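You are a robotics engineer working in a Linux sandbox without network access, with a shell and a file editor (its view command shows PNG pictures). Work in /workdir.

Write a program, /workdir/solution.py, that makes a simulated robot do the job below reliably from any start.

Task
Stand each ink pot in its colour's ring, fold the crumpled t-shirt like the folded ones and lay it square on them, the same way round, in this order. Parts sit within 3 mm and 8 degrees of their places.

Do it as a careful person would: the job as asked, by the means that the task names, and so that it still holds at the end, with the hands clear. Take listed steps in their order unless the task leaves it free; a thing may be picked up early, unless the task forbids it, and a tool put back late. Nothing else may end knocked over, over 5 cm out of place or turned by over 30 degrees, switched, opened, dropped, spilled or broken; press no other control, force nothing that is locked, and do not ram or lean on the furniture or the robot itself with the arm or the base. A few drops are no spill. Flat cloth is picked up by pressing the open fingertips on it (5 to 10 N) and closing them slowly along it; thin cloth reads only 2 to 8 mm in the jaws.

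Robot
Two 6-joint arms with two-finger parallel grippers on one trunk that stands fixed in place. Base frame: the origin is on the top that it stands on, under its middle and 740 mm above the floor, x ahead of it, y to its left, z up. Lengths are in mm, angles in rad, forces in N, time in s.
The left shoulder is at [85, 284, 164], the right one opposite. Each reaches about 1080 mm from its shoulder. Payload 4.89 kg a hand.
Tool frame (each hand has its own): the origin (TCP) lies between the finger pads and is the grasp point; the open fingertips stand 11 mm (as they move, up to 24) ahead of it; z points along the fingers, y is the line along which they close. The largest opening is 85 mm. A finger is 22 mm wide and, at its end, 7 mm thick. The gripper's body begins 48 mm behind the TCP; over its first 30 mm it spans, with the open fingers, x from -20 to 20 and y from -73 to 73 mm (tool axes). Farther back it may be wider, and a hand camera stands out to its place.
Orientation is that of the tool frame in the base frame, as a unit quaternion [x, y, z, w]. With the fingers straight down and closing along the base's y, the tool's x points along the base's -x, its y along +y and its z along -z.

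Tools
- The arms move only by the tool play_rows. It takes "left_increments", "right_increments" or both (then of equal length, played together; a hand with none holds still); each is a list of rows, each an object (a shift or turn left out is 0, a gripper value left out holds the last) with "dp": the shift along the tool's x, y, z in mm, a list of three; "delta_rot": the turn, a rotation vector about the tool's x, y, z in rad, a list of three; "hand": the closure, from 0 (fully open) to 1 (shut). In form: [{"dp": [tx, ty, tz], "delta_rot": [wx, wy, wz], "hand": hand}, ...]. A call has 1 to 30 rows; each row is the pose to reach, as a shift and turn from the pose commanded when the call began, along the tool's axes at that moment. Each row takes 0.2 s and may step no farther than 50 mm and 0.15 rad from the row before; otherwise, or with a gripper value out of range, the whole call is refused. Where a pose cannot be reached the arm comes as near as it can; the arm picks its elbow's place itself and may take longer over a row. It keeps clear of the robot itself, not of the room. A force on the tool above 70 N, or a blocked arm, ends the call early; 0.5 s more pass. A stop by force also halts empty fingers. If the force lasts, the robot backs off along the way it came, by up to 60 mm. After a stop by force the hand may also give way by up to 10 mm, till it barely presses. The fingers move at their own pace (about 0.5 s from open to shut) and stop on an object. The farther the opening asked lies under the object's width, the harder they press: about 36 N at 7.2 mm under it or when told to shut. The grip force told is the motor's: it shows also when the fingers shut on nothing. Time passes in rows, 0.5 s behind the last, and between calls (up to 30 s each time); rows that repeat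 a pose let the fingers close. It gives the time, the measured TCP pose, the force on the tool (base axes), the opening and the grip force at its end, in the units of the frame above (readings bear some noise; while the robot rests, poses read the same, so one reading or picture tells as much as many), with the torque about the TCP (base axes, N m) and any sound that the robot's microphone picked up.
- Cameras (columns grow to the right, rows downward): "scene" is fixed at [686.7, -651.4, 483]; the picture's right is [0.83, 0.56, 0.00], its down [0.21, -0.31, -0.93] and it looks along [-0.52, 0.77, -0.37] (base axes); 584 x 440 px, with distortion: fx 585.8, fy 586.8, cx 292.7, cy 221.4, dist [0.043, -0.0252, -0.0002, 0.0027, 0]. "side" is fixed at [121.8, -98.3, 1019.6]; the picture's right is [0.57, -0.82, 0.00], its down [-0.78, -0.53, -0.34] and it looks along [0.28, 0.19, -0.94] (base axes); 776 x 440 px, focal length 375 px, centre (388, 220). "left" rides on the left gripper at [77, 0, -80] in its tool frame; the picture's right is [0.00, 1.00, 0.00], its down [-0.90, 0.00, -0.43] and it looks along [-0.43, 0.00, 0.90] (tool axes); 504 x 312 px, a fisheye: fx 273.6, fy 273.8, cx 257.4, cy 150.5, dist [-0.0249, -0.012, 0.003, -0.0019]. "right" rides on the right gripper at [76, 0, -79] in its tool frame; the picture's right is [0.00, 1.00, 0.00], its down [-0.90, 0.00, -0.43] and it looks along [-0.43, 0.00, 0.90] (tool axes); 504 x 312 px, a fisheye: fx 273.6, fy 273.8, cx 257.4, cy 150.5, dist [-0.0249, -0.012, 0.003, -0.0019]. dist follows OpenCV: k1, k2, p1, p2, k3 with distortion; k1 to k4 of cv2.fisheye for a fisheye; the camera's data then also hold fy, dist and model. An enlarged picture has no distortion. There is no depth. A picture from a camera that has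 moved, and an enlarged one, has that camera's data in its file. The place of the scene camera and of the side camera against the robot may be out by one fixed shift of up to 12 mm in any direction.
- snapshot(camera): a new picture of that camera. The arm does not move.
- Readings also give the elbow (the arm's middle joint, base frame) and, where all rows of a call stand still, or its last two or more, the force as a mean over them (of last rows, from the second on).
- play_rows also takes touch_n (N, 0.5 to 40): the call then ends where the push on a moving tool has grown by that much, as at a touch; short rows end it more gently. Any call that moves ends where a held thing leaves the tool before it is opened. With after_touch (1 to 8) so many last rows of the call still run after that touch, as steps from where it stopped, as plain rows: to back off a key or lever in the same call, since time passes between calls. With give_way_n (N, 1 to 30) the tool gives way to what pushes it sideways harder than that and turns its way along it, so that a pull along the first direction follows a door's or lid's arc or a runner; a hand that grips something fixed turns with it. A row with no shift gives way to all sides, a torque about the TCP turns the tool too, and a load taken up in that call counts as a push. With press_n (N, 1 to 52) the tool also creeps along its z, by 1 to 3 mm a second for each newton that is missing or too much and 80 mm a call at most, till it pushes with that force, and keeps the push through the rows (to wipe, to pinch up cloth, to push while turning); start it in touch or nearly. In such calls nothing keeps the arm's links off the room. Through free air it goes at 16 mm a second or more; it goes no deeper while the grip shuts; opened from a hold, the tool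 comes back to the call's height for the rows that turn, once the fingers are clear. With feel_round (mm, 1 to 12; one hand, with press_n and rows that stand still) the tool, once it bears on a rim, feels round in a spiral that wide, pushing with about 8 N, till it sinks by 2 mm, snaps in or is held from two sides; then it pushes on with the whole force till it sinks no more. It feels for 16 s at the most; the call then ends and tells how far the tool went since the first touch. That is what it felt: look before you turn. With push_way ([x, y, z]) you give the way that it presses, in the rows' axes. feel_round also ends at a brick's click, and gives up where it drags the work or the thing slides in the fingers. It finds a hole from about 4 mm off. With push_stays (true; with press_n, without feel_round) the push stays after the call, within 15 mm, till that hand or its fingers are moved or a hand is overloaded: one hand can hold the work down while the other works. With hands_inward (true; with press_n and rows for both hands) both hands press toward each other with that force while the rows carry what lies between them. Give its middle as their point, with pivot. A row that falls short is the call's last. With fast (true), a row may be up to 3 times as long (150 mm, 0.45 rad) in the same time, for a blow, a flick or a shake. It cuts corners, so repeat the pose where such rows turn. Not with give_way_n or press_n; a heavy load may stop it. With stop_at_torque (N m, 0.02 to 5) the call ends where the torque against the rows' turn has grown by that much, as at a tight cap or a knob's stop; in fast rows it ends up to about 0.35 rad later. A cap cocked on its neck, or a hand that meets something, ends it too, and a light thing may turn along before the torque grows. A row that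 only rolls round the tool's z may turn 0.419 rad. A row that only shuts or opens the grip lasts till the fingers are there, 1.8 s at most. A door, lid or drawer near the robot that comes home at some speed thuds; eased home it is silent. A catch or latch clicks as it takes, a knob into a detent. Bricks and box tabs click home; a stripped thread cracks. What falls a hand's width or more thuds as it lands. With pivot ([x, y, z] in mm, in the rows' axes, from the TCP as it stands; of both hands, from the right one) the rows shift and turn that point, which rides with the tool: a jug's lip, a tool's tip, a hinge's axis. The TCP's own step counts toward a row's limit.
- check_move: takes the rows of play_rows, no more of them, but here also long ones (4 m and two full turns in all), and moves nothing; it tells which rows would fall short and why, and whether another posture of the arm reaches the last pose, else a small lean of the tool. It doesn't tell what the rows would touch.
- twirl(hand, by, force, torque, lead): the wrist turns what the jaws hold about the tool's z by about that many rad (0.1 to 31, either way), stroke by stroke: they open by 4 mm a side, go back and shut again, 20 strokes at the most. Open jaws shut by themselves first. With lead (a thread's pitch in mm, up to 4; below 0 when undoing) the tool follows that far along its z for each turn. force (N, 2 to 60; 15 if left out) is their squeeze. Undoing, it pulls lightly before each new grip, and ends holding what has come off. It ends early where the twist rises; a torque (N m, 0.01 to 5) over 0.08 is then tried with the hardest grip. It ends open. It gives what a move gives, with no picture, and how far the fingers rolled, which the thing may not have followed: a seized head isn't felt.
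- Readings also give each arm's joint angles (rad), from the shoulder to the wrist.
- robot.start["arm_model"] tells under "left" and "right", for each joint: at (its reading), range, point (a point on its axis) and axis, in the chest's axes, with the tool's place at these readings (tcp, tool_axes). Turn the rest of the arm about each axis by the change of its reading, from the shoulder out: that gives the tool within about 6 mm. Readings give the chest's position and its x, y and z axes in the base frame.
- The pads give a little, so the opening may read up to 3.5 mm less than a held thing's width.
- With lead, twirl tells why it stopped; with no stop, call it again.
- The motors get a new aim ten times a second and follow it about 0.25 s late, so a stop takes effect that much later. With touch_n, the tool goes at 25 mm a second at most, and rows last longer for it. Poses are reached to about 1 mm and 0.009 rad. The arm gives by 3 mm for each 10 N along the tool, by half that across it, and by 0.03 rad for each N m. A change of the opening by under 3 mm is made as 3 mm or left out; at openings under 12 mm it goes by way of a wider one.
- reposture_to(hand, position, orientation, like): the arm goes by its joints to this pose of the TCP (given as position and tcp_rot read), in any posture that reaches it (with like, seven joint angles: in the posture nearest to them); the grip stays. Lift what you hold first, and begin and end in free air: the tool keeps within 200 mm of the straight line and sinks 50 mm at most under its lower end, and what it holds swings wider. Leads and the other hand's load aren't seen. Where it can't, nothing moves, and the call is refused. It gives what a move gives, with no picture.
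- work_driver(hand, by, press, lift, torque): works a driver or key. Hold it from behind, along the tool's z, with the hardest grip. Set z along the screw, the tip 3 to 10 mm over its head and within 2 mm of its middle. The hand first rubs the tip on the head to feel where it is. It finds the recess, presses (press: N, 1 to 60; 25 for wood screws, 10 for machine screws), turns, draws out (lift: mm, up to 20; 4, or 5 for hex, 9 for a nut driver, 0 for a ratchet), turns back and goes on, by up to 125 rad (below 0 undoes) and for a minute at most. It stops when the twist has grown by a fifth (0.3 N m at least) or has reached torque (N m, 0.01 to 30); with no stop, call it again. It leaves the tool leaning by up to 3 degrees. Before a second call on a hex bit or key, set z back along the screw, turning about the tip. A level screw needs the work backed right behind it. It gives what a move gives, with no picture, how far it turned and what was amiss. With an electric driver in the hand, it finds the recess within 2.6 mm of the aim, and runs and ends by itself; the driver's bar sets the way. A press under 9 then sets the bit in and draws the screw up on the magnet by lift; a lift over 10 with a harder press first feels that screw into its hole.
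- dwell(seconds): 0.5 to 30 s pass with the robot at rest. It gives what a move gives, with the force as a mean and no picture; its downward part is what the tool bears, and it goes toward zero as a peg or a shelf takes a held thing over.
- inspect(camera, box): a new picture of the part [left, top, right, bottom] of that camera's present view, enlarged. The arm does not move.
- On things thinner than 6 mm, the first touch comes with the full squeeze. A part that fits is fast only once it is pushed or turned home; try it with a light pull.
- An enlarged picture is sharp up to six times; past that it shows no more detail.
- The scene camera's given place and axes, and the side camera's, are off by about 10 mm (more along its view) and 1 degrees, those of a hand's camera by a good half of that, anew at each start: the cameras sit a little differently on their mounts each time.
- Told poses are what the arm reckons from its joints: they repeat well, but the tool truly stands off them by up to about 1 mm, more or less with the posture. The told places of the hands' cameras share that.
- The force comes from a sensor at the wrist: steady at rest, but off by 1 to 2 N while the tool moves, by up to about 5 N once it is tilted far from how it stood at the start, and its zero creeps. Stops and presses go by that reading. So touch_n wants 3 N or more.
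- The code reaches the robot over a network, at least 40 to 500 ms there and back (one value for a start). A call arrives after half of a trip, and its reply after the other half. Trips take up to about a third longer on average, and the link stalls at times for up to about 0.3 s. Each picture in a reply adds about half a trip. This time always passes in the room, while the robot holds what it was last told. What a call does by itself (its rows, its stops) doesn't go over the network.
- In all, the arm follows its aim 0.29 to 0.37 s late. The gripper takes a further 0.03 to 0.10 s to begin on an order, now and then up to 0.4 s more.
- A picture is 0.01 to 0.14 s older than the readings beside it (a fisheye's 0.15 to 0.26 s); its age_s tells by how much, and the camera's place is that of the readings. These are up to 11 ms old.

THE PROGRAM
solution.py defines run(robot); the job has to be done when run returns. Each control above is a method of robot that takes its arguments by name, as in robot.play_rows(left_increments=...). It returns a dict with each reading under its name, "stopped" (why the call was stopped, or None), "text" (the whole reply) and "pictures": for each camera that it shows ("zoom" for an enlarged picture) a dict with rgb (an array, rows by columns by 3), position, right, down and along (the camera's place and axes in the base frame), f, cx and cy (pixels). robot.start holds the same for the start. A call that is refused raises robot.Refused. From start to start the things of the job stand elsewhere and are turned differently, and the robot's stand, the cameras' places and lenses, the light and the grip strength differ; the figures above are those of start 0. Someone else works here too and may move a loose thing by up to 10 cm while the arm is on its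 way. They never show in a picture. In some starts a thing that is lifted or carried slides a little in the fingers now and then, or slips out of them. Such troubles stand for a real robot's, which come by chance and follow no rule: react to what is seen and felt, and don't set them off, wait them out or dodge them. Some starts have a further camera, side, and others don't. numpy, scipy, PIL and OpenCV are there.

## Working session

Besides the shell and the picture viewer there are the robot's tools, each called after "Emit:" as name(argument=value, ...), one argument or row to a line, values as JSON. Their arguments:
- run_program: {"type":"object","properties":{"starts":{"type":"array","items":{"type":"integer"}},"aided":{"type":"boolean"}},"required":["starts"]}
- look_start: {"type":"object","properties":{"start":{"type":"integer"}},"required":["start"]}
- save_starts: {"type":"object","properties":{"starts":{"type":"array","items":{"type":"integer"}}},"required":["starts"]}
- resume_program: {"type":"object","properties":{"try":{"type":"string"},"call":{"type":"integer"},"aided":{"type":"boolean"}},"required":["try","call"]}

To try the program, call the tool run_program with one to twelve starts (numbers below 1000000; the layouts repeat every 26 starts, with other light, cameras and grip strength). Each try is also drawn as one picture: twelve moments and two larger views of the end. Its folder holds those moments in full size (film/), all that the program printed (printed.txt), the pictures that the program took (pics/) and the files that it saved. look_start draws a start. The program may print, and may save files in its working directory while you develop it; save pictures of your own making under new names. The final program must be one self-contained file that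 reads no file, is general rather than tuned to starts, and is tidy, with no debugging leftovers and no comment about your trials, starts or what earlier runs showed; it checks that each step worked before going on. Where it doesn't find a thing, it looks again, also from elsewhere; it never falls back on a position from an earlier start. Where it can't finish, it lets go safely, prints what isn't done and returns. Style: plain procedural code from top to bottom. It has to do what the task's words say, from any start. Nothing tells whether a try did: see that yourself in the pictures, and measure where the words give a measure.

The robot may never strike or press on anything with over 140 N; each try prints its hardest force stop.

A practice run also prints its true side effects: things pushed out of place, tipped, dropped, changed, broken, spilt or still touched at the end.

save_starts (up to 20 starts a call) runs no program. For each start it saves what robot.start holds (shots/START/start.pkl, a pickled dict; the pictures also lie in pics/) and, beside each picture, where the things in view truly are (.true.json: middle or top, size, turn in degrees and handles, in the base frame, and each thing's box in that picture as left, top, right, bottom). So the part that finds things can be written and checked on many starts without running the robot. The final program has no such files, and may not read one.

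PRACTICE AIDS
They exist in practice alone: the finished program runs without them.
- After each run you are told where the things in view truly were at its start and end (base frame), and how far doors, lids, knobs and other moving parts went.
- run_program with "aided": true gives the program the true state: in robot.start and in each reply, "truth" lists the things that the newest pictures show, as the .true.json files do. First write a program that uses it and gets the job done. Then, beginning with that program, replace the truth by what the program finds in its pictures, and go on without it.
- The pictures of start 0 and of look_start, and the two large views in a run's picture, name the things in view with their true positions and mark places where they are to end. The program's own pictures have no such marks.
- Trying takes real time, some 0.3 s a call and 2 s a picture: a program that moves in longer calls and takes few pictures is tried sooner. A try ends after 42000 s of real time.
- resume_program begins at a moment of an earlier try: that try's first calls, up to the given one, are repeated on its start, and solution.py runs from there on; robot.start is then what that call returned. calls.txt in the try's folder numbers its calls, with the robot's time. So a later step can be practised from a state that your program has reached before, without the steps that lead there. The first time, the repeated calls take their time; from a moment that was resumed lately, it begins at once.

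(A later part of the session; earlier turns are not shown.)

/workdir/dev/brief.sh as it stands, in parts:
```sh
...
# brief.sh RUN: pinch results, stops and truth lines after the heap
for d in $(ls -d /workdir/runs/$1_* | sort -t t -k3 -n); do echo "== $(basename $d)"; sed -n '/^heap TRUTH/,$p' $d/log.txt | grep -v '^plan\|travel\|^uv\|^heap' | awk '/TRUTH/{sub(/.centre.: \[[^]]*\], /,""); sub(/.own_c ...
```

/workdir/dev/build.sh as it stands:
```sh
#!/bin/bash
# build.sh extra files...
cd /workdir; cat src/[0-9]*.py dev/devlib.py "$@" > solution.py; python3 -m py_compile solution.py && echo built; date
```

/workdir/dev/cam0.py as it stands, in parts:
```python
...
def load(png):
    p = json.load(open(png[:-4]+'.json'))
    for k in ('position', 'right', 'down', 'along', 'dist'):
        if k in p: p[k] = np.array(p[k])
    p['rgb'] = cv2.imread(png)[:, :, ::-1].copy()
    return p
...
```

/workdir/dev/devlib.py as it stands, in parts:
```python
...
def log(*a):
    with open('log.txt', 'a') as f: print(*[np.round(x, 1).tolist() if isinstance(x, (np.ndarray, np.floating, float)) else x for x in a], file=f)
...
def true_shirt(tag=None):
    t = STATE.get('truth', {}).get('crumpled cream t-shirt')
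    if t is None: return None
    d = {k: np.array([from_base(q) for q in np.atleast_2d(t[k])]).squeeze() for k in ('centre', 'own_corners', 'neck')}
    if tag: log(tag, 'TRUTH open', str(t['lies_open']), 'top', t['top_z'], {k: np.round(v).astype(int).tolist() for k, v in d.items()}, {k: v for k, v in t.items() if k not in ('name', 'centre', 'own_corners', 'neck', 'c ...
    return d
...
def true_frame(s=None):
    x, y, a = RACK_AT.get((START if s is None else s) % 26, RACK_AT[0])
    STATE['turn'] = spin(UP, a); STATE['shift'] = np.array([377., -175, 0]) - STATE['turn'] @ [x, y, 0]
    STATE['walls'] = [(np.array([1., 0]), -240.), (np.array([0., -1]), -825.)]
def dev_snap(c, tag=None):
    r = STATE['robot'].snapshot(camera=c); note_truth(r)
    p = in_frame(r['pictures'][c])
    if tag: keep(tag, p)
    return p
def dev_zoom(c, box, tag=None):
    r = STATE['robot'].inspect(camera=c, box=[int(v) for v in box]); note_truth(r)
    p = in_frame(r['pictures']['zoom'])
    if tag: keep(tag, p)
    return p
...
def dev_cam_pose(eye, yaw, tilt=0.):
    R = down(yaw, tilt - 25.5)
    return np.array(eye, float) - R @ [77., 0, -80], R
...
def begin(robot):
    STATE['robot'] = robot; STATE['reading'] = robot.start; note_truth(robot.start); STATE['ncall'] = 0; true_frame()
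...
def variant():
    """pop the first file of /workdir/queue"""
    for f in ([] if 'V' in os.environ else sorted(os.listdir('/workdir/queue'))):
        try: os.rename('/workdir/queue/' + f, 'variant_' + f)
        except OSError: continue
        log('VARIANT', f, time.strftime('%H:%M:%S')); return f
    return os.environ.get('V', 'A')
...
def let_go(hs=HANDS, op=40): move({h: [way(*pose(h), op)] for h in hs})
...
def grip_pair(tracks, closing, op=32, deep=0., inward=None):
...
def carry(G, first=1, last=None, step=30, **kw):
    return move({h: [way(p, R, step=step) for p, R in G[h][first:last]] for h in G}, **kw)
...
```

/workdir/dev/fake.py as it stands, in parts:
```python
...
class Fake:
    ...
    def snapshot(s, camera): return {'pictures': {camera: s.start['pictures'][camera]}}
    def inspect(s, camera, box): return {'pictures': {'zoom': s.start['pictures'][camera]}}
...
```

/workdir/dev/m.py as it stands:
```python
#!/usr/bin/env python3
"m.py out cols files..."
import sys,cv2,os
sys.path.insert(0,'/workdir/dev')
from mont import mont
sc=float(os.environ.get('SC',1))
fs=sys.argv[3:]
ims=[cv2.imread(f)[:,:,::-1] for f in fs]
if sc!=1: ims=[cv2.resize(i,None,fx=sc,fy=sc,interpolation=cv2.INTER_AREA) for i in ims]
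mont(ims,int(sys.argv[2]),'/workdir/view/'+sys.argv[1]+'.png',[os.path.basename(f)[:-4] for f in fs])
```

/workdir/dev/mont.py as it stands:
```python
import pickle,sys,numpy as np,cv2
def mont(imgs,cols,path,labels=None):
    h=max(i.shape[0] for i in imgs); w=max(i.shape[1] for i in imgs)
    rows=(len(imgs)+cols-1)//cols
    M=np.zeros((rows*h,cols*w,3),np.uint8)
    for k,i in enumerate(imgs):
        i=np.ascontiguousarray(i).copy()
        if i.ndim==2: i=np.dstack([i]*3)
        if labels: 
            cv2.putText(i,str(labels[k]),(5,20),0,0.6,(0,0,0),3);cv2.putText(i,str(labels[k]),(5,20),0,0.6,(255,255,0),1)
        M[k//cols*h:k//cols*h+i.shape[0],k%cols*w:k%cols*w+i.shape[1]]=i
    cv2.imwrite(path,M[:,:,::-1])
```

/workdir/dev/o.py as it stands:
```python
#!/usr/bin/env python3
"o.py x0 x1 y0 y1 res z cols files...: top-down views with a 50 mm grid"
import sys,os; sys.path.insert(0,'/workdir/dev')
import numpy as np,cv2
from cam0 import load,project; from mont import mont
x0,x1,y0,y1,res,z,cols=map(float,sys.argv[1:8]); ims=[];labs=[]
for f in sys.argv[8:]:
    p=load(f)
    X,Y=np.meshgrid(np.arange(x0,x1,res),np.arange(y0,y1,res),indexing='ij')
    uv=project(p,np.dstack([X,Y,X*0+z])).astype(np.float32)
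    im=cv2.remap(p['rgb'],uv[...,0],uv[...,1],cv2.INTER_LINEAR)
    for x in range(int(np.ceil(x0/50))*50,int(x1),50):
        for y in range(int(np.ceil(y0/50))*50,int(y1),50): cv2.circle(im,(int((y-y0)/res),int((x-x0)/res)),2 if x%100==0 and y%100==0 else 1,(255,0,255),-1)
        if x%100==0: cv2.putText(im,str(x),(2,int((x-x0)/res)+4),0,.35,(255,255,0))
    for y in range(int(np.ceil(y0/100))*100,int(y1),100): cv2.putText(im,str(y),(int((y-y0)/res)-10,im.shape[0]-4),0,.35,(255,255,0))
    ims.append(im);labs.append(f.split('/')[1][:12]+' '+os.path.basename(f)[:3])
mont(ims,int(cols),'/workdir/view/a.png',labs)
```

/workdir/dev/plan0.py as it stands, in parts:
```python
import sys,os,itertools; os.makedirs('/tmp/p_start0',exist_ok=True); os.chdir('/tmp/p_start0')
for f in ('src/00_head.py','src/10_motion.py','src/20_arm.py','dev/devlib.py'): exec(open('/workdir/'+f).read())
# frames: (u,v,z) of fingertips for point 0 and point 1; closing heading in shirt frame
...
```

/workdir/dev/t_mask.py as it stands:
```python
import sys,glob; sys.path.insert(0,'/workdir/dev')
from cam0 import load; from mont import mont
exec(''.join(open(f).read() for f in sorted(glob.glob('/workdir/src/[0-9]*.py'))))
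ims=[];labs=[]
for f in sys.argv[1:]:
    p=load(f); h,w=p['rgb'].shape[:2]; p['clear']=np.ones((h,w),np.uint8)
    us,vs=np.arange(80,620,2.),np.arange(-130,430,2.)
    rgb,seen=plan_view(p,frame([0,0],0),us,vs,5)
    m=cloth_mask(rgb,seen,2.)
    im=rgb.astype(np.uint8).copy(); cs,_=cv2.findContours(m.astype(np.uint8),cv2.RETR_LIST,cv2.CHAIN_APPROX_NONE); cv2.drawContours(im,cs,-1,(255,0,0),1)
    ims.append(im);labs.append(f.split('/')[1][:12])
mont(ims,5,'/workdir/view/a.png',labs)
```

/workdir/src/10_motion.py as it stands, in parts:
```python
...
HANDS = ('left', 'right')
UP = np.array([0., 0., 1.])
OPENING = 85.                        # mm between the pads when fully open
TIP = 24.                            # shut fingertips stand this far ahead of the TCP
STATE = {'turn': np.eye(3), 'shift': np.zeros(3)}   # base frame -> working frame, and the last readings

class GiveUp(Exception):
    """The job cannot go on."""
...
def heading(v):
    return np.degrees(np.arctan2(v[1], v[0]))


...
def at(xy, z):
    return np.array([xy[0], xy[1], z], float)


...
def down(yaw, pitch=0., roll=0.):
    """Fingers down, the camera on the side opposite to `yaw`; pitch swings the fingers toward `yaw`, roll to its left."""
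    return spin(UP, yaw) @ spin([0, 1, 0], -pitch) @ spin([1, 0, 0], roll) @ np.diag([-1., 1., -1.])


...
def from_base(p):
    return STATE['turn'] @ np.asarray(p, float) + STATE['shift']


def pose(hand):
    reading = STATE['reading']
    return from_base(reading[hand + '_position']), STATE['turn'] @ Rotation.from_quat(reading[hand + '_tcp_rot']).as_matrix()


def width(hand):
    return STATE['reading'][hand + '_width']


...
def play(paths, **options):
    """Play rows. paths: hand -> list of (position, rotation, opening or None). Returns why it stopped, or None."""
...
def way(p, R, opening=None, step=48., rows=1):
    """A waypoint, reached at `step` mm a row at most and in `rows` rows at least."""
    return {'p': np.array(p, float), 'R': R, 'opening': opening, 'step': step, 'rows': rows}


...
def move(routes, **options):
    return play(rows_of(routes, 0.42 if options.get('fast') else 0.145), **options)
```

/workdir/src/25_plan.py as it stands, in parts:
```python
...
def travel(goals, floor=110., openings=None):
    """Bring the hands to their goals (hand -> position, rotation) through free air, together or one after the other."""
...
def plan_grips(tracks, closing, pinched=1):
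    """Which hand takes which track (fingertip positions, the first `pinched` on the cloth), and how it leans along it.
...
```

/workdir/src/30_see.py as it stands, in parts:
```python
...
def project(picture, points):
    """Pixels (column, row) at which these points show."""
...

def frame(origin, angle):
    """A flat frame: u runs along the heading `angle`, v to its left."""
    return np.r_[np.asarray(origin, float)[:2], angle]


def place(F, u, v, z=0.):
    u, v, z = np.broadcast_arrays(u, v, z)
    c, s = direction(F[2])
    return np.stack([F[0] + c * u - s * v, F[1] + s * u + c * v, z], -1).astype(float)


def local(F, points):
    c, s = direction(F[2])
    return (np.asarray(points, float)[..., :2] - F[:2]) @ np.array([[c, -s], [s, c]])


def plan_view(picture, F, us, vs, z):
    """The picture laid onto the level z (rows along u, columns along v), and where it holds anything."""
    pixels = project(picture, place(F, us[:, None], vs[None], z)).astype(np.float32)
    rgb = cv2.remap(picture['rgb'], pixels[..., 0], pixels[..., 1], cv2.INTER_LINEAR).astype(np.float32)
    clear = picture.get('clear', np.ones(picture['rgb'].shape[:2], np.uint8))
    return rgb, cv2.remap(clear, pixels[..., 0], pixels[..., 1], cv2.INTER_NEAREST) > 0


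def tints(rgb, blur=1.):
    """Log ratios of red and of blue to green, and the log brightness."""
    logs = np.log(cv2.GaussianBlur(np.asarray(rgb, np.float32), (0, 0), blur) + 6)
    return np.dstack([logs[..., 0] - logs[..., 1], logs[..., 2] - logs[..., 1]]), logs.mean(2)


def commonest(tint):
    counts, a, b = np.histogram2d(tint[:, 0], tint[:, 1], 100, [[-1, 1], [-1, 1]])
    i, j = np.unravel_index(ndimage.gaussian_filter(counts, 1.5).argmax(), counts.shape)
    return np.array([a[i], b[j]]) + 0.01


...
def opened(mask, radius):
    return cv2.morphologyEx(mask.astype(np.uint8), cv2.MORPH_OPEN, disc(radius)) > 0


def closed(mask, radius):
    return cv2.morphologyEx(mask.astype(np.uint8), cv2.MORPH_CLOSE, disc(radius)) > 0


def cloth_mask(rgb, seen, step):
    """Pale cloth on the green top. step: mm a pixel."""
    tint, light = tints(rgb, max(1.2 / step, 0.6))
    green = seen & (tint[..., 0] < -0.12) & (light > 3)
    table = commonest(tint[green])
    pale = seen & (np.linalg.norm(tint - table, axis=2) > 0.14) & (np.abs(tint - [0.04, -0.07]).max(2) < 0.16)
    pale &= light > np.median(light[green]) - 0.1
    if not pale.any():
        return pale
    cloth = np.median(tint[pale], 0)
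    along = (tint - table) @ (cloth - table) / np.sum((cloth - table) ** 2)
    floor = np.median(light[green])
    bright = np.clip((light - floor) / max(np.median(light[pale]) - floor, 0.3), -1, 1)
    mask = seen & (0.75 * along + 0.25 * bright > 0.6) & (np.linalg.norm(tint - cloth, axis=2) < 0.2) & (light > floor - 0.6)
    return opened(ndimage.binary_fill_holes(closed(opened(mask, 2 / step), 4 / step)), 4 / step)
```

View /workdir/view/a.png

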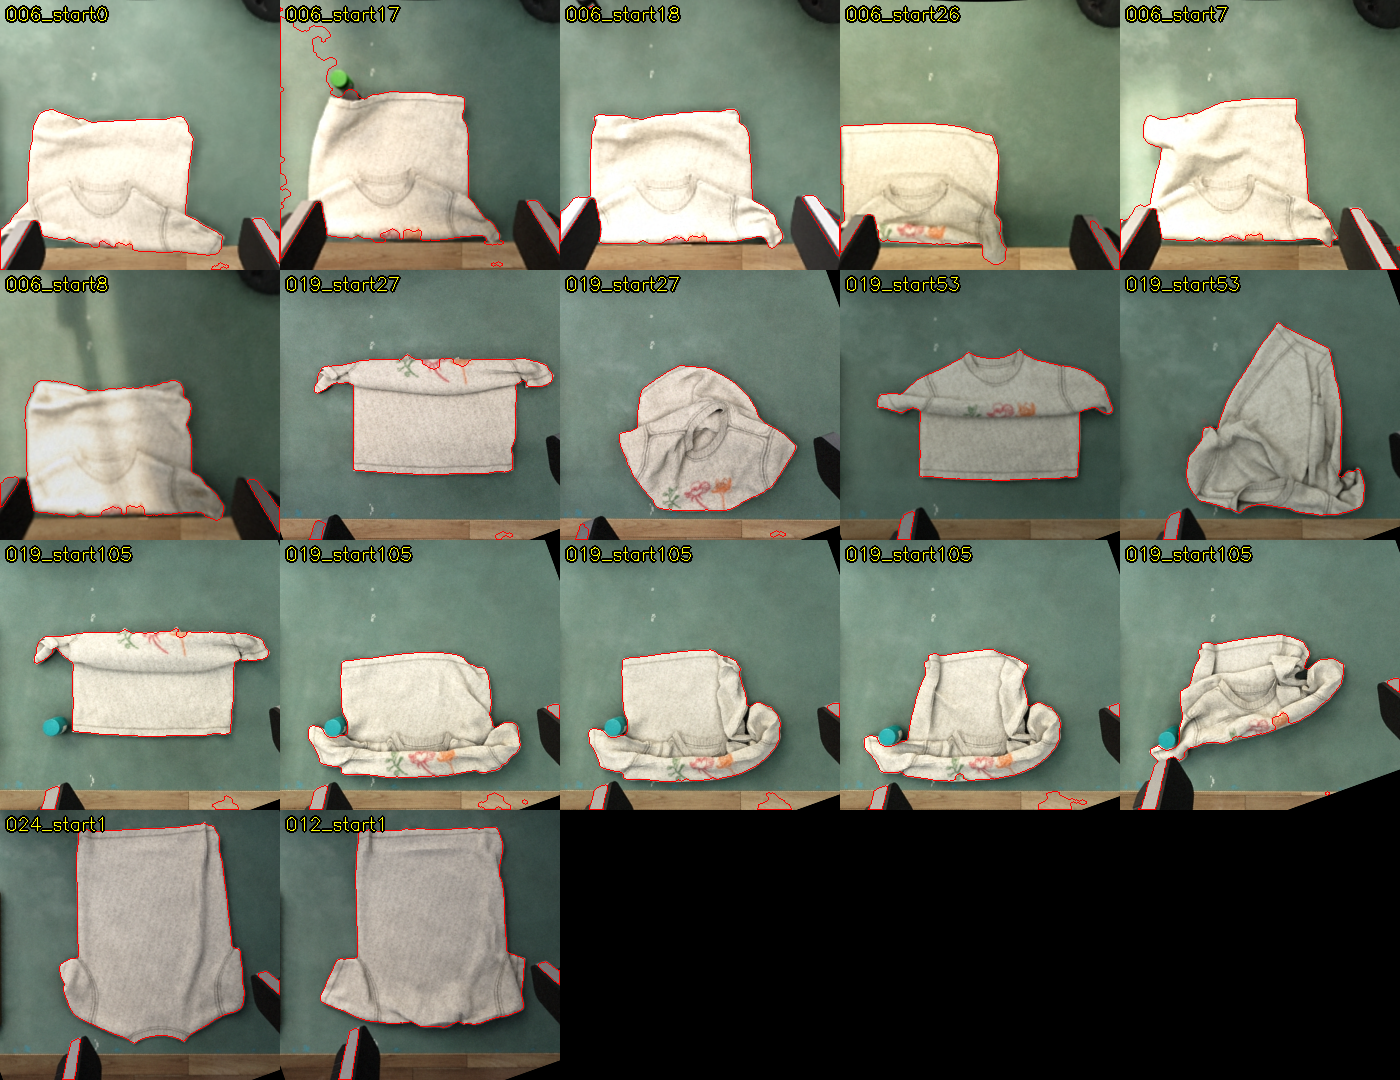

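```bash
cd /workdir; python3 - <<'EOF'
s=open('src/30_see.py').read()
s=s[:s.index('def cloth_mask')]+'''def cloth_mask(rgb, seen, step):
    """Pale cloth on the green top; doubtful pixels go to the side that no sharp edge parts them from. step: mm a pixel."""
    tint, light = tints(rgb, max(1.5 / step, 0.6))
    green = seen & (tint[..., 0] < -0.12) & (light > 3)
    if not green.any():
        return green
    table, floor = commonest(tint[green]), np.median(light[green])
    pale = seen & (np.linalg.norm(tint - table, axis=2) > 0.14) & (np.abs(tint - [0.04, -0.07]).max(2) < 0.16) & (light > floor - 0.1)
    if not pale.any():
        return pale
    cloth = np.median(tint[pale], 0)
    along = (tint - table) @ (cloth - table) / np.sum((cloth - table) ** 2)
    apart = np.linalg.norm(tint - cloth, axis=2)
    marks = np.zeros(seen.shape, np.int32)
    marks[opened((along < 0.4) & (np.linalg.norm(tint - table, axis=2) < apart), 4 / step) | opened(apart > 0.25, 11 / step)
          | opened(light < floor - 0.7, 5 / step) | ~seen] = 1
    marks[opened(seen & (along > 0.85) & (apart < 0.12) & (light > floor - 0.25), 4 / step)] = 2
    flooded = cv2.watershed((255 * np.sqrt(cv2.GaussianBlur(rgb, (0, 0), max(1 / step, 0.5)) / 255)).astype(np.uint8), marks)
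    mask = (flooded == 2) | ((flooded < 0) & (along > 0.6) & seen)
    return opened(ndimage.binary_fill_holes(closed(mask, 3 / step)), 4 / step)
'''
open('src/30_see.py','w').write(s)
EOF
cat > dev/x4.py <<'EOF'
def outline(picture, F, z=4., reach=330, step=1.5):
    us = np.arange(-reach, reach, step)
    rgb, seen = plan_view(picture, F, us, us, z)
    seen &= place(F, us[:, None], us[None])[..., 0] < 572
    labels, n = ndimage.label(cloth_mask(rgb, seen, step))
    k = np.argmax(ndimage.sum(np.exp(-(us[:, None] ** 2 + us[None] ** 2) / 150 ** 2), labels, range(1, n + 1))) + 1
    i, j = np.nonzero(labels == k)
    return place(F, us[i], us[j])[:, :2]
def look(c, tag):
    p, R = dev_cam_pose([c[0] + 40, c[1], 530], 0)
    travel({'left': (p, R), 'right': (np.array([480., -200, 200]), down(60))}, openings={'left': 85})
    pic = dev_zoom('left', [110, 0, 400, 260], tag); true_shirt(tag)
    if os.environ.get('V'): pic = cam0load('/workdir/runs/024_start1/my/002_top.png')
    return outline(pic, frame(c, 0)) + [5, 0]
def cam0load(f):
    import sys; sys.path.insert(0, '/workdir/dev'); from cam0 import load; return load(f)
def extent(q, axis, lo, hi):
    """least and greatest coordinate along `axis` of the points whose other coordinate lies in lo..hi"""
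    band = q[(q[:, 1 - axis] >= lo) & (q[:, 1 - axis] <= hi), axis]
    return band.min(), band.max()
def flat_frame(P, angle):
    F = frame(P.mean(0), angle)
    for _ in range(3):
        q = local(F, P); lo, hi = q[:, 0].min(), q[:, 0].max()
        a = place(F, lo + 60, np.mean([extent(q, 1, u - 3, u + 3) for u in lo + np.arange(40, 90, 10)]))
        b = place(F, hi, np.mean([extent(q, 1, u - 2, u + 2) for u in hi - np.arange(20, 40, 5)]))
        F = frame(b, heading(b - a))
    log('frame', F, 'length', hi - lo, 'area', len(P) * 2.25 / 100)
    return F
def press_pair(tracks, closing, op, press=7, above=12):
    cost, G = plan_grips(np.array(tracks, float), closing); log('plan', cost)
    travel({h: (G[h][0][0] + 50 * UP, G[h][0][1]) for h in G}, 90, {h: op for h in G})
    move({h: [way(G[h][0][0] + above * UP, G[h][0][1], step=30)] for h in G})
    play({h: [pose(h) + (g,) for g in (None, None, None, None, 0)] for h in G}, press_n=press)
    if min(width(h) for h in G) < 1: raise GiveUp('missed')
    return G
def chain(robot):
    begin(robot); true_frame(1); v = variant()
    hems = {1: np.array([159., 299]), -1: np.array([145., 13])}; yc = 130
    lift = [(170, 60), (170, 200), (190, 330), (230, 450)]
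    lay = [(400, 455), (585, 440), (595, 425), (515, 385), (325, 195), (135, 14)]
    tracks = [[at(hems[s] + [14, -s * 15], 0.5)] + [[x, (156 if k < 2 else yc) + s * (130 if k < 1 else 137), z] for k, (x, z) in enumerate(lift + lay)] for s in (1, -1)]
    G = grip_pair(tracks, [0, 0], 34)
    carry(G, 1, 5, 45); dev_snap('scene', 'mid'); true_shirt('mid')
    carry(G, 5, None, 45)
    let_go()
    F = frame([550, yc], 0)
    for s in (1, -1):
        P = look((340, yc), 'top')
        if s == 1: F = flat_frame(P, 0); q = local(F, P); line = 91
        else:
            q = local(F, P); us = np.arange(q[:, 0].min() + 40, -60, 10); k = np.polyfit(us, [extent(q, 1, u - 2, u + 2)[1] for u in us], 1); log('edge', k * 10)
            F = frame(place(F, q[:, 0].max(), k[1] - 91), F[2] + np.degrees(k[0])); q = local(F, P)
        side = q[s * q[:, 1] > 100]; uh = side[:, 0].min() + 20
        eh = max(s * np.array(extent(q, 1, uh - 8, uh + 8)))
        zone = side[side[:, 0] > -200]; tip = zone[np.argmax(s * zone[:, 1] + 0.3 * zone[:, 0])]; ut = tip[0] - 18; et = max(s * np.array(extent(q, 1, ut - 6, ut + 6)))
        log('holds', uh, eh, ut, et)
        tracks = []
        for u, e in ((uh, eh), (ut, et)):
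            c = line + 14; r = e - 14 - c
            tracks.append([place(F, u, s * (e - 14), 0.5)] + [place(F, u, s * (c + k * r), z * r + h) for k, z, h in ((0.6, 0.5, 8), (0, 0.8, 10), (-0.6, 0.5, 14), (-0.95, 0, 14))])
        G = grip_pair(tracks, [F[2] + 90] * 2, 34)
        carry(G); let_go(op=36)
    P = look((340, yc), 'top'); q = local(F, P); us = np.arange(q[:, 0].min() + 40, -60, 10)
    E = np.array([extent(q, 1, u - 2, u + 2) for u in us]); log('widths', E[::4, 1] - E[::4, 0]); k = np.polyfit(us, E.mean(1), 1)
    F = frame(place(F, q[:, 0].max(), k[1]), F[2] + np.degrees(k[0])); q = local(F, P)
    tracks = []
    for s in (1, -1):
        u = np.median([extent(q, 0, w - 2, w + 2)[0] for w in s * np.arange(45, 75, 5)]) + 29; c = -225 - 20; r = c - u
        tracks.append([place(F, u, s * 60, 2)] + [place(F, c - k * r, s * 60, z * r + h) for k, z, h in ((0.7, 0.45, 10), (0, 0.85, 10), (-0.7, 0.45, 25), (-0.95, 0, 24))])
    G = press_pair(tracks, [F[2]] * 2, 38)
    carry(G, 1, None, 40); let_go(op=36)
    P = look((380, yc), 'top'); q = local(F, P); log('packet', q.min(0), q.max(0))
    mid = np.mean(extent(q, 1, q[:, 0].min() + 20, q[:, 0].min() + 60))
    tracks = []
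    for s in (1, -1):
        u = np.median([extent(q, 0, w - 2, w + 2)[0] for w in mid + s * np.arange(45, 75, 5)]) + 20
        p = place(F, u, mid + s * 60, 6)
        tracks.append([p] + [at([p[0] + dx, yc + s * 61], z) for dx, z in ((0, 60), (20, 170), (40, 260), (-120, 250), (-120, 215), (-60, 185), (110, 22))])
    G = press_pair(tracks, [F[2]] * 2, 48, above=22)
    carry(G, 1, 5, 45); dev_zoom('scene', [100, 0, 520, 330], 'mid'); carry(G, 5, None, 40); let_go(op=44)
    look((340, yc), 'top')
def run(robot):
    try: chain(robot)
    except GiveUp as e: log('GAVE UP', str(e))
EOF
dev/build.sh dev/x4.py; V=a AT='[[392,181,414],[498,-251,300]]' python3 dev/fake.py 1; grep -v '^  #\|TRUTH' /tmp/fake_start1/log.txt | cut -c1-200; python3 dev/t_mask.py $(ls runs/006_*/my/006_top.png | head -8) runs/019_start{27,53}/my/*top.png
```

```text
built
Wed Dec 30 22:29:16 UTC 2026
   LOW 1 call 9 -9 ('room', 'right', 17, [144.0, 295.0, 76.0])
   LOW 1 call 10 1 ('room', 'right', 1, [144.0, 295.0, 36.0])
   LOW 1 call 33 3 ('arms', 'left', 3, [51.0, 201.0, 227.0])
1 time 78.3
plan 5.5 {'left': [[173, 284, 24, 0, 0], [135, 267, 38, 0, 0]], 'right': [[159, 28, 24, 0, 0], [143, -7, 37, -19, 0]]}
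   travel room 39.9
   travel room 21.0
frame [551.2, 176.1, 1.4] length 441.2 area 1301.7
holds -420.7 142.4 -89.3 185.7
plan 101.9 {'right': [[144, 295, 26, -38, -1], [124, 240, 38, 11, 20]], 'left': [[470, 346, 27, -30, -1], [461, 216, 38, 0, 0]]}
   travel room -8.8
   travel room 15.4
edge [1.4, 1967.0]
holds -441.8 189.9 -138.4 265.8
plan 11.3 {'right': [[141, 36, 24, 0, 0], [119, 172, 38, 0, 0]], 'left': [[460, 12, 27, -15, -3], [411, 294, 40, -12, -2]]}
   travel room 26.2
   travel room 16.8
widths [281.4, 290.7, 298.4, 301.3, 307.5, 310.5, 351.4, 362.3, 348.2, 294.9]
plan 22.5
   travel room 24.5
   travel room 28.2
packet [-444.6, -192.3] [-3.3, 176.0]
plan 22.7
   travel room 24.4
   travel room 37.1
```

```bash
cd /workdir; rm -f queue/*; touch queue/a
```

```text
(no output)
```

Emit:
resume_program(
  try="007_start1",
  call=55,
  aided=true,
)

```text
start 1: the program crashed; ended at 118 s after 8 calls; force stops 0; side effects: none; picture: runs/025_start1/film.png
truly, at the start (base frame, mm): red ink pot middle [381.0, 58.0, 25.0], turned 75.0 degrees; orange ink pot middle [442.0, -134.0, 25.0], turned -171.0 degrees; green ink pot middle [552.0, 36.0, 25.0], turned 86.0 degrees; teal ink pot middle [452.0, 34.0, 25.0], turned 47.0 degrees; black ink pot middle [499.0, -10.0, 25.0], turned 166.0 degrees; crumpled cream t-shirt middle [588.0, 244.0, 21.0], its own corners (two of the hem, then the upper outer ends) [[618.0, 215.0, 3.0], [639.0, 226.0, 2.0], [631.0, 330.0, 1.0], [629.0, 113.0, 2.0]], the middle of its top edge [561.0, 202.0, 1.0], 29% lying open; folded cream t-shirt middle [832.0, 532.0, 31.0], turned 46.0 degrees; folded cream t-shirt middle [822.0, 537.0, 10.0], turned 44.0 degrees
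truly, at the end (base frame, mm): red ink pot middle [362.0, -113.0, 30.0], turned 74.0 degrees; orange ink pot middle [324.0, -74.0, 30.0], turned -171.0 degrees; green ink pot middle [285.0, -36.0, 30.0], turned 41.0 degrees; teal ink pot middle [247.0, 2.0, 30.0], turned 47.0 degrees; black ink pot middle [209.0, 41.0, 30.0], turned 163.0 degrees; crumpled cream t-shirt middle [487.0, 228.0, 5.0], its own corners (two of the hem, then the upper outer ends) [[213.0, 254.0, 6.0], [431.0, 468.0, 2.0], [664.0, 290.0, 6.0], [440.0, 43.0, 1.0]], the middle of its top edge [634.0, 95.0, 2.0], 92% lying open; ink pot rack middle [285.0, -36.0, 10.0], turned 45.0 degrees
Traceback (most recent call last):
  File "solution.py", line 691, in run
    try: chain(robot)
         ~~~~~^^^^^^^
  File "solution.py", line 663, in chain
    zone = side[side[:, 0] > -200]; tip = zone[np.argmax(s * zone[:, 1] + 0.3 * zone[:, 0])]; ut = tip[0] - 18; et = max(s * np.array(extent(q, 1, ut - 6, ut + 6)))
                                               ~~~~~~~~~^^^^^^^^^^^^^^^^^^^^^^^^^^^^^^^^^^^
ValueError: attempt to get argmax of an empty sequence
```

```bash
cd /workdir; cat runs/025*/log.txt | grep -v travel | sed 's/ err=[0-9.]*//g' | cut -c1-190; python3 dev/o.py 90 600 -110 370 1.4 6 4 runs/025*/my/*top.png; cp view/a.png view/b.png; SC=0.6 python3 dev/m.py c 4 runs/025*/my/*mid.png; python3 - <<'EOF'
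import cv2,numpy as np
a,b=cv2.imread('/workdir/view/b.png'),cv2.imread('/workdir/view/c.png'); w=max(a.shape[1],b.shape[1])
cv2.imwrite('/workdir/view/a.png',np.vstack([np.pad(i,((0,0),(0,w-i.shape[1]),(0,0))) for i in (a,b)]))
EOF
```

```text
VARIANT a 22:30:22
plan 5.5 {'left': [[173, 284, 24, 0, 0], [135, 267, 38, 0, 0]], 'right': [[159, 28, 24, 0, 0], [143, -7, 37, -19, 0]]}
  #1 t=101.1 real=10 rows=11  l:[174, 282, 74] F=[0.6, -0.6, 0.3] w=34.4 g=0.1 r:[160, 29, 73] F=[0.5, -0.2, 0.1] w=34.4 g=0.0  
  #2 t=103.3 real=47 rows=4  l:[173, 284, 26] F=[0.8, -0.8, 2.7] w=6.8 g=4.8 r:[160, 29, 27] F=[-0.1, -0.4, 3.2] w=2.4 g=30.6  
  #3 t=106.4 real=110 rows=12  l:[231, 266, 473] F=[-0.1, -1.1, -0.6] w=6.8 g=3.8 r:[230, -8, 473] F=[0.4, 0.1, 0.0] w=2.4 g=31.1  
mid TRUTH open 0.13 top 465.0 {'centre': [237, 156, 249], 'own_corners': [[231, -23, 447], [229, 282, 443], [214, 330, 144], [219, -24, 101]], 'neck': [241, 168, 55]} {}
  #5 t=112.7 real=212 rows=27  l:[137, 267, 38] F=[0.5, -0.9, 0.2] w=6.4 g=3.0 r:[143, -7, 37] F=[0.5, -0.2, 0.0] w=2.4 g=30.7  
  #6 t=114.0 real=232 rows=1  l:[137, 267, 38] F=[0.6, -0.4, 0.4] w=40.4 g=0.1 r:[143, -7, 37] F=[0.4, -0.4, -0.1] w=40.4 g=0.0  
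  #7 t=117.5 real=249 rows=14  l:[416, 129, 424] F=[-0.2, -0.8, 0.5] w=85.2 g=0.0 r:[480, -200, 200] F=[-0.3, -0.1, 0.5] w=40.4 g=0.2  
top TRUTH open 0.92 top 33.0 {'centre': [333, 155, 5], 'own_corners': [[121, -21, 6], [124, 285, 2], [414, 324, 6], [431, -10, 1]], 'neck': [531, 164, 2]} {}
frame [580.3, 394.5, 39.5] length 601.3 area 1374.3
```

View /workdir/view/a.png

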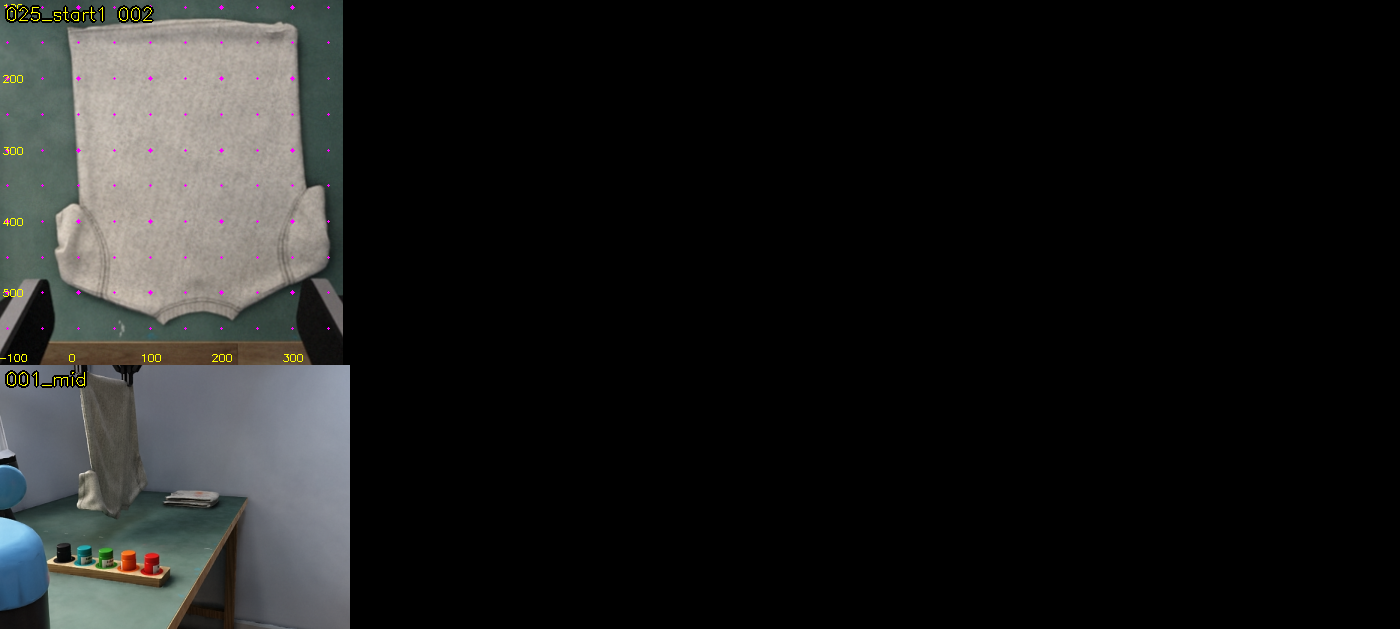

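```bash
cd /workdir
python3 - <<'EOF'
s=open('src/30_see.py').read()
s=s.replace('''def frame(origin, angle):''','''def mounted(picture, mount):
    """The picture with its camera where it truly sits: `mount` is its shift (mm) and turn (degrees) in the tool's axes."""
    R, told = picture['tool'][1], picture['told']
    turn = R @ Rotation.from_rotvec(np.radians(mount[3:])).as_matrix() @ R.T
    return dict(picture, position=told[0] + R @ mount[:3], right=turn @ told[1], down=turn @ told[2], along=turn @ told[3])


def take(hand, box=None):
    """A picture of that hand's camera (enlarged, with a box), with a mask of what its fingers leave clear."""
    if box is None:
        picture = STATE['robot'].snapshot(camera=hand)['pictures'][hand]
    else:
        picture = STATE['robot'].inspect(camera=hand, box=[int(side) for side in box])['pictures']['zoom']
    told = [from_base(picture['position'])] + [STATE['turn'] @ np.array(picture[axis], float) for axis in ('right', 'down', 'along')]
    picture = mounted(dict(picture, told=told, tool=pose(hand), hand=hand), STATE['mount'][hand])
    picture['clear'] = finger_mask(picture, width(hand))
    note_picture(picture)  # DEV
    return picture


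def finger_mask(picture, opening):
    p, R = picture['tool']
    half, tip = opening / 2, TIP - 13 * (opening / OPENING) ** 2
    clear = np.ones(picture['rgb'].shape[:2], np.uint8)
    for side in (1, -1):
        corners = [(x, side * y, z) for x in (-14, 14) for y, z in ((half - 3, tip + 3), (half + 13, tip + 3), (half + 26, -28), (half - 3, -28))]
        links = [(x, side * y, z) for x in (-22, 22) for y, z in ((half + 30, tip - 38), (half - 5, tip - 42), (0, -55), (0, -85), (80, -85))]
        for part in (corners, links):
            pixels = np.clip(project(picture, p + np.array(part) @ R.T), -5000, 5000)
            cv2.fillConvexPoly(clear, cv2.convexHull(pixels.astype(np.int32)), 0)
    return clear


def frame(origin, angle):''')
open('src/30_see.py','w').write(s)
s=open('src/10_motion.py').read()
s=s.replace("STATE = {'turn': np.eye(3), 'shift': np.zeros(3)} ","STATE = {'turn': np.eye(3), 'shift': np.zeros(3), 'mount': {hand: np.zeros(6) for hand in HANDS}} ")
open('src/10_motion.py','w').write(s)
s=open('dev/devlib.py').read()
s+='''
def note_picture(p):
    STATE['ncall'] = STATE.get('ncall', 0) + 1
    os.makedirs('my', exist_ok=True); STATE['nkeep'] = STATE.get('nkeep', 0) + 1
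    n = f"my/{STATE['nkeep']:03d}_{STATE.get('tag', 'pic')}"
    cv2.imwrite(n + '.png', p['rgb'][:, :, ::-1])
    d = {k: v for k, v in p.items() if k in ('position','right','down','along','f','fy','cx','cy','dist','model','hand','tool','told')}; d['opening'] = width(p['hand'])
    json.dump(d, open(n + '.json', 'w'), default=lambda a: a.tolist())
    log('  pic', n, 'call', STATE['ncall'])
'''
open('dev/devlib.py','w').write(s)
s=open('dev/x4.py').read()
s=s.replace("dev_cam_pose([c[0] + 40, c[1], 530], 0)","dev_cam_pose([c[0] + 65, c[1] + 20, 545], 0)")
s=s.replace("""    pic = dev_zoom('left', [110, 0, 400, 260], tag); true_shirt(tag)
    if os.environ.get('V'): pic = cam0load('/workdir/runs/024_start1/my/002_top.png')
""","""    pic = dev_zoom('left', [110, 0, 400, 260], tag); true_shirt(tag); pic['tool'] = pose('left')
    if os.environ.get('V'): pic = cam0load('/workdir/runs/025_start1/my/002_top.png'); pic['tool'] = dev_cam_pose([380, 130, 530], 0)
    pic['clear'] = finger_mask(pic, 85)
    cv2.imwrite(f"my/clear{STATE['nkeep']}.jpg", pic['rgb'][:, :, ::-1] // (2 - pic['clear'])[..., None])
""").replace("yc = 130","yc = 120")
open('dev/x4.py','w').write(s)
EOF
dev/build.sh dev/x4.py; V=a AT='[[392,181,414],[498,-251,300]]' python3 dev/fake.py 1; grep -v '^  #\|TRUTH' /tmp/fake_start1/log.txt | cut -c1-200 | head -8; cp /tmp/fake_start1/my/clear2.jpg view/a.jpg
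```

```text
built
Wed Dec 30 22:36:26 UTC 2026
   LOW 1 call 33 2 ('arms', 'left', 3, [54.0, 190.0, 227.0])
1 time 81.9
plan 5.5 {'left': [[173, 284, 24, 0, 0], [135, 257, 38, 0, 0]], 'right': [[159, 28, 24, 0, 0], [143, -17, 37, -19, 0]]}
   travel room 39.9
   travel room 18.3
frame [549.1, 146.9, -0.2] length 429.2 area 1339.4
holds -404.9 158.0 -116.1 205.3
plan 47.7 {'right': [[161, 292, 26, -38, 0], [144, 208, 37, 0, 19]], 'left': [[450, 338, 26, -38, 0], [438, 170, 40, -12, 0]]}
   travel room 9.2
   travel room 41.4
```

View /workdir/view/a.jpg

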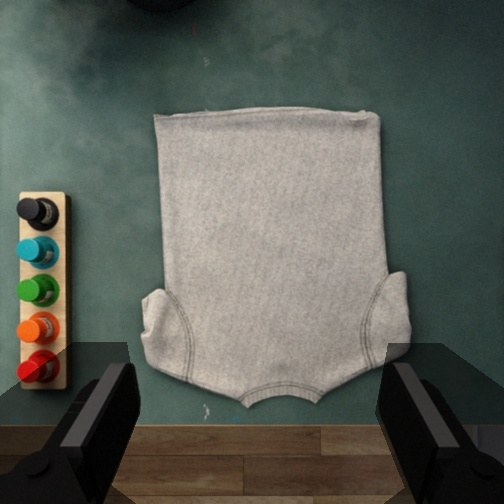

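```bash
cd /workdir; sed -i 's/\[c\[0\] + 65, c\[1\] + 20, 545\]/[c[0] + 110, c[1] + 20, 520]/' dev/x4.py; dev/build.sh dev/x4.py; V=a AT='[[392,181,414],[498,-251,300]]' python3 dev/fake.py 1; rm -f queue/*; touch queue/a
cat > dev/show.sh <<'EOF'
#!/bin/bash
# show.sh RUNGLOB x0 x1 y0 y1 res: log + top views + mid pictures
cd /workdir; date; cat runs/$1/log.txt | grep -v 'travel\|  pic' | sed 's/ err=[0-9.]*//g; s/ real=[0-9]*//; s/ g=[0-9.]*//g; s/.centre.: \[[^]]*\], //; s/.own_corners.: //' | cut -c1-170
python3 dev/o.py $2 $3 $4 $5 $6 6 ${COLS:-4} runs/$1/my/*top.png; cp view/a.png view/b.png
if ls runs/$1/my/*mid.png >/dev/null 2>&1; then SC=0.6 python3 dev/m.py c 4 runs/$1/my/*mid.png; python3 - <<'EOP'
import cv2,numpy as np
a,b=cv2.imread('/workdir/view/b.png'),cv2.imread('/workdir/view/c.png'); w=max(a.shape[1],b.shape[1])
cv2.imwrite('/workdir/view/a.png',np.vstack([np.pad(i,((0,0),(0,w-i.shape[1]),(0,0))) for i in (a,b)]))
EOP
fi
EOF
chmod +x dev/show.sh; cat dev/mont.py
```

```text
built
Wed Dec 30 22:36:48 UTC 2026
   LOW 1 call 26 -23 ('room', 'left', 13, [525.0, 140.0, 415.0])
   LOW 1 call 33 2 ('arms', 'left', 3, [54.0, 190.0, 227.0])
1 time 79.9
import pickle,sys,numpy as np,cv2
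def mont(imgs,cols,path,labels=None):
    h=max(i.shape[0] for i in imgs); w=max(i.shape[1] for i in imgs)
    rows=(len(imgs)+cols-1)//cols
    M=np.zeros((rows*h,cols*w,3),np.uint8)
    for k,i in enumerate(imgs):
        i=np.ascontiguousarray(i).copy()
        if i.ndim==2: i=np.dstack([i]*3)
        if labels: 
            cv2.putText(i,str(labels[k]),(5,20),0,0.6,(0,0,0),3);cv2.putText(i,str(labels[k]),(5,20),0,0.6,(255,255,0),1)
        M[k//cols*h:k//cols*h+i.shape[0],k%cols*w:k%cols*w+i.shape[1]]=i
    cv2.imwrite(path,M[:,:,::-1])
```

Emit:
resume_program(
  try="007_start1",
  call=55,
  aided=true,
)

```text
start 1: the program ran to its end; ended at 184 s after 36 calls; force stops 0; side effects: none; picture: runs/026_start1/film.png
truly, at the start (base frame, mm): red ink pot middle [381.0, 58.0, 25.0], turned 75.0 degrees; orange ink pot middle [442.0, -134.0, 25.0], turned -171.0 degrees; green ink pot middle [552.0, 36.0, 25.0], turned 86.0 degrees; teal ink pot middle [452.0, 34.0, 25.0], turned 47.0 degrees; black ink pot middle [499.0, -10.0, 25.0], turned 166.0 degrees; crumpled cream t-shirt middle [588.0, 244.0, 21.0], its own corners (two of the hem, then the upper outer ends) [[618.0, 215.0, 3.0], [639.0, 226.0, 2.0], [631.0, 330.0, 1.0], [629.0, 113.0, 2.0]], the middle of its top edge [561.0, 202.0, 1.0], 29% lying open; folded cream t-shirt middle [832.0, 532.0, 31.0], turned 46.0 degrees; folded cream t-shirt middle [822.0, 537.0, 10.0], turned 44.0 degrees
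truly, at the end (base frame, mm): red ink pot middle [362.0, -113.0, 30.0], turned 74.0 degrees; orange ink pot middle [324.0, -74.0, 30.0], turned -171.0 degrees; green ink pot middle [285.0, -36.0, 30.0], turned 41.0 degrees; teal ink pot middle [247.0, 2.0, 30.0], turned 47.0 degrees; black ink pot middle [209.0, 41.0, 30.0], turned 163.0 degrees; crumpled cream t-shirt middle [376.0, 269.0, 15.0], its own corners (two of the hem, then the upper outer ends) [[447.0, 184.0, 28.0], [502.0, 224.0, 16.0], [412.0, 283.0, 9.0], [337.0, 219.0, 10.0]], the middle of its top edge [443.0, 202.0, 2.0], 27% lying open; ink pot rack middle [285.0, -36.0, 10.0], turned 45.0 degrees
```

```bash
cd /workdir; dev/show.sh '026*' 90 600 -110 370 1.5
```

```text
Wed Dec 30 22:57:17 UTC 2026
VARIANT a 22:37:14
plan 5.5 {'left': [[173, 284, 24, 0, 0], [135, 257, 38, 0, 0]], 'right': [[159, 28, 24, 0, 0], [143, -17, 37, -19, 0]]}
  #1 t=101.1 rows=11  l:[174, 282, 74] F=[0.1, -0.6, 0.0] w=34.4 r:[160, 29, 73] F=[0.1, -0.3, 0.2] w=34.4  
  #2 t=103.3 rows=4  l:[173, 285, 26] F=[0.8, -0.8, 2.9] w=6.8 r:[160, 29, 27] F=[-0.0, 0.1, 4.1] w=3.2  
  #3 t=106.7 rows=13  l:[229, 256, 473] F=[0.2, -0.8, -0.5] w=6.8 r:[230, -18, 474] F=[-0.0, 0.3, -0.4] w=3.2  
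mid TRUTH open 0.13 top 465.0 {[[229, -33, 450], [227, 272, 447], [218, 308, 140], [212, -32, 110]], 'neck': [239, 148, 58]} {}
  #5 t=112.5 rows=25  l:[135, 256, 38] F=[0.8, -0.6, 0.2] w=6.4 r:[143, -18, 36] F=[0.5, -0.4, 0.0] w=3.2  
  #6 t=113.8 rows=1  l:[135, 256, 38] F=[0.6, -0.4, 0.1] w=40.4 r:[143, -17, 35] F=[0.4, -0.4, 0.1] w=40.0  
  #7 t=117.3 rows=14  l:[486, 138, 414] F=[-0.1, -0.5, 1.2] w=85.2 r:[480, -201, 201] F=[0.1, 0.5, 0.2] w=40.0  
top TRUTH open 0.92 top 32.0 {[[115, -34, 3], [118, 270, 2], [410, 312, 4], [424, -29, 1]], 'neck': [527, 143, 2]} {}
frame [544.9, 128.4, -0.9] length 429.2 area 1342.0
holds -407.2 159.0 -104.2 202.8
plan 42.3 {'right': [[153, 280, 27, -30, 0], [139, 202, 38, 0, 0]], 'left': [[460, 319, 26, -38, 1], [446, 164, 38, -11, -19]]}
  #9 t=121.4 rows=16  l:[463, 296, 128] F=[-0.6, -0.7, 2.1] w=34.4 r:[198, 228, 100] F=[0.2, -0.1, -0.7] w=34.0  
  #10 t=124.0 rows=6  r:[153, 280, 30] F=[-0.4, 0.5, 2.0] w=2.8 l:[461, 319, 27] F=[-0.8, -1.0, 2.0] w=3.2  
  #11 t=127.3 rows=13  r:[139, 202, 38] F=[-0.1, 0.8, 2.7] w=2.8 l:[446, 164, 38] F=[-0.2, 0.4, 1.4] w=3.2  
  #12 t=128.4 rows=1  l:[446, 164, 38] F=[0.2, -0.4, 0.4] w=36.4 r:[139, 202, 36] F=[-0.1, 0.2, 0.7] w=35.6  
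  #13 t=134.4 rows=26  l:[484, 140, 415] F=[-0.5, -0.6, 0.9] w=85.2 r:[480, -201, 201] F=[-0.1, -0.1, 0.4] w=35.6  
top TRUTH open 0.7 top 33.0 {[[108, -10, 2], [102, 216, 28], [436, 191, 12], [416, -27, 1]], 'neck': [522, 159, 2]} {}
edge [-0.3, 985.8]
holds -403.9 155.4 -109.6 179.8
plan 15.0 {'right': [[131, 12, 25, 0, 0], [134, 83, 38, 0, 0]], 'left': [[433, -25, 27, -23, 1], [434, 102, 38, -12, -19]]}
  #15 t=138.1 rows=15  l:[443, -2, 139] F=[-0.2, -0.5, 1.2] w=34.0 r:[184, 0, 102] F=[0.3, 0.0, 0.4] w=35.6  
  #16 t=140.6 rows=6  r:[131, 13, 28] F=[0.1, 0.6, 3.2] w=2.8 l:[434, -25, 29] F=[-0.5, -0.6, 2.5] w=6.0  
  #17 t=143.1 rows=9  r:[135, 83, 37] F=[0.1, 0.1, 0.8] w=2.8 l:[433, 102, 38] F=[-0.6, -0.6, 1.6] w=5.2  
  #18 t=144.3 rows=1  l:[433, 102, 38] F=[-0.6, -0.7, 0.5] w=36.0 r:[135, 83, 37] F=[-0.1, -0.1, 0.4] w=36.0  
  #19 t=148.2 rows=16  l:[485, 138, 414] F=[-0.5, -0.6, 0.7] w=85.2 r:[480, -201, 198] F=[0.3, 0.0, 0.2] w=36.0  
top TRUTH open 0.53 top 33.0 {[[110, 85, 20], [98, 203, 26], [435, 184, 13], [417, 80, 15]], 'neck': [518, 152, 2]} {}
widths [189.1, 187.8, 186.3, 184.8, 183.3, 178.7, 174.2, 174.2, 175.8]
plan 28.3
  #21 t=151.6 rows=12  l:[118, 218, 80] F=[0.0, -0.1, -0.1] w=38.0 r:[134, 80, 74] F=[0.5, -0.4, 0.6] w=38.8  
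  #22 t=152.7 rows=2  l:[121, 217, 39] F=[0.2, -0.1, 0.3] w=38.0 r:[136, 82, 38] F=[0.3, 0.1, 0.9] w=38.8  
  #23 t=155.6 rows=5 {'press_n': 7} l:[121, 206, 28] F=[0.6, 1.2, 7.0] w=3.2 r:[136, 82, 29] F=[0.1, 1.1, 7.6] w=3.2  
  #24 t=158.1 rows=17  l:[253, 204, 153] F=[-0.2, -0.8, -0.3] w=2.8 r:[248, 79, 138] F=[-0.1, -0.3, 0.2] w=3.2  
  #25 t=159.4 rows=1  l:[253, 204, 153] F=[-0.1, -0.6, 0.0] w=36.0 r:[248, 79, 138] F=[0.0, -0.1, 0.3] w=36.4  
  #26 t=162.4 rows=11  l:[522, 139, 413] F=[-0.6, -0.6, 0.9] w=84.8 r:[480, -201, 201] F=[-0.2, 0.9, 0.2] w=36.4  
top TRUTH open 0.38 top 82.0 {[[218, 138, 22], [225, 198, 50], [429, 182, 13], [405, 81, 18]], 'neck': [511, 147, 2]} {}
packet [-360.0, -97.6] [-7.5, 114.6]
plan 22.3
  #28 t=166.1 rows=12  l:[204, 216, 81] F=[0.1, -0.4, 0.2] w=48.0 r:[214, 83, 82] F=[-1.0, -1.6, -0.4] w=48.4  
  #29 t=167.0 rows=1  l:[207, 217, 52] F=[-0.4, -0.5, 0.3] w=48.0 r:[214, 83, 55] F=[-1.3, -0.8, -0.2] w=48.4  
  #30 t=171.7 rows=5 {'press_n': 7} l:[207, 216, 35] F=[0.2, -1.3, 7.0] w=3.2 r:[214, 98, 33] F=[-0.4, -2.0, 4.1] w=1.6  
  #31 t=175.6 rows=15  l:[94, 191, 274] F=[-0.1, -0.3, 0.3] w=2.8 r:[94, 55, 273] F=[0.3, -0.6, -0.1] w=1.6  
  #33 t=178.6 rows=11  l:[316, 180, 45] F=[-0.4, -0.8, 0.2] w=2.8 r:[333, 49, 47] F=[-1.1, -0.6, -1.0] w=1.6  
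  #34 t=180.4 rows=1  l:[316, 180, 45] F=[0.0, -0.4, 0.2] w=44.0 r:[333, 49, 47] F=[-1.1, -0.3, -0.9] w=43.6  
  #35 t=183.7 rows=13  l:[485, 140, 415] F=[-0.8, -0.7, 0.9] w=84.8 r:[480, -200, 199] F=[0.1, 0.1, 0.1] w=43.6  
top TRUTH open 0.27 top 55.0 {[[336, 95, 28], [347, 162, 16], [241, 140, 9], [233, 42, 10]], 'neck': [320, 105, 2]} {}
```

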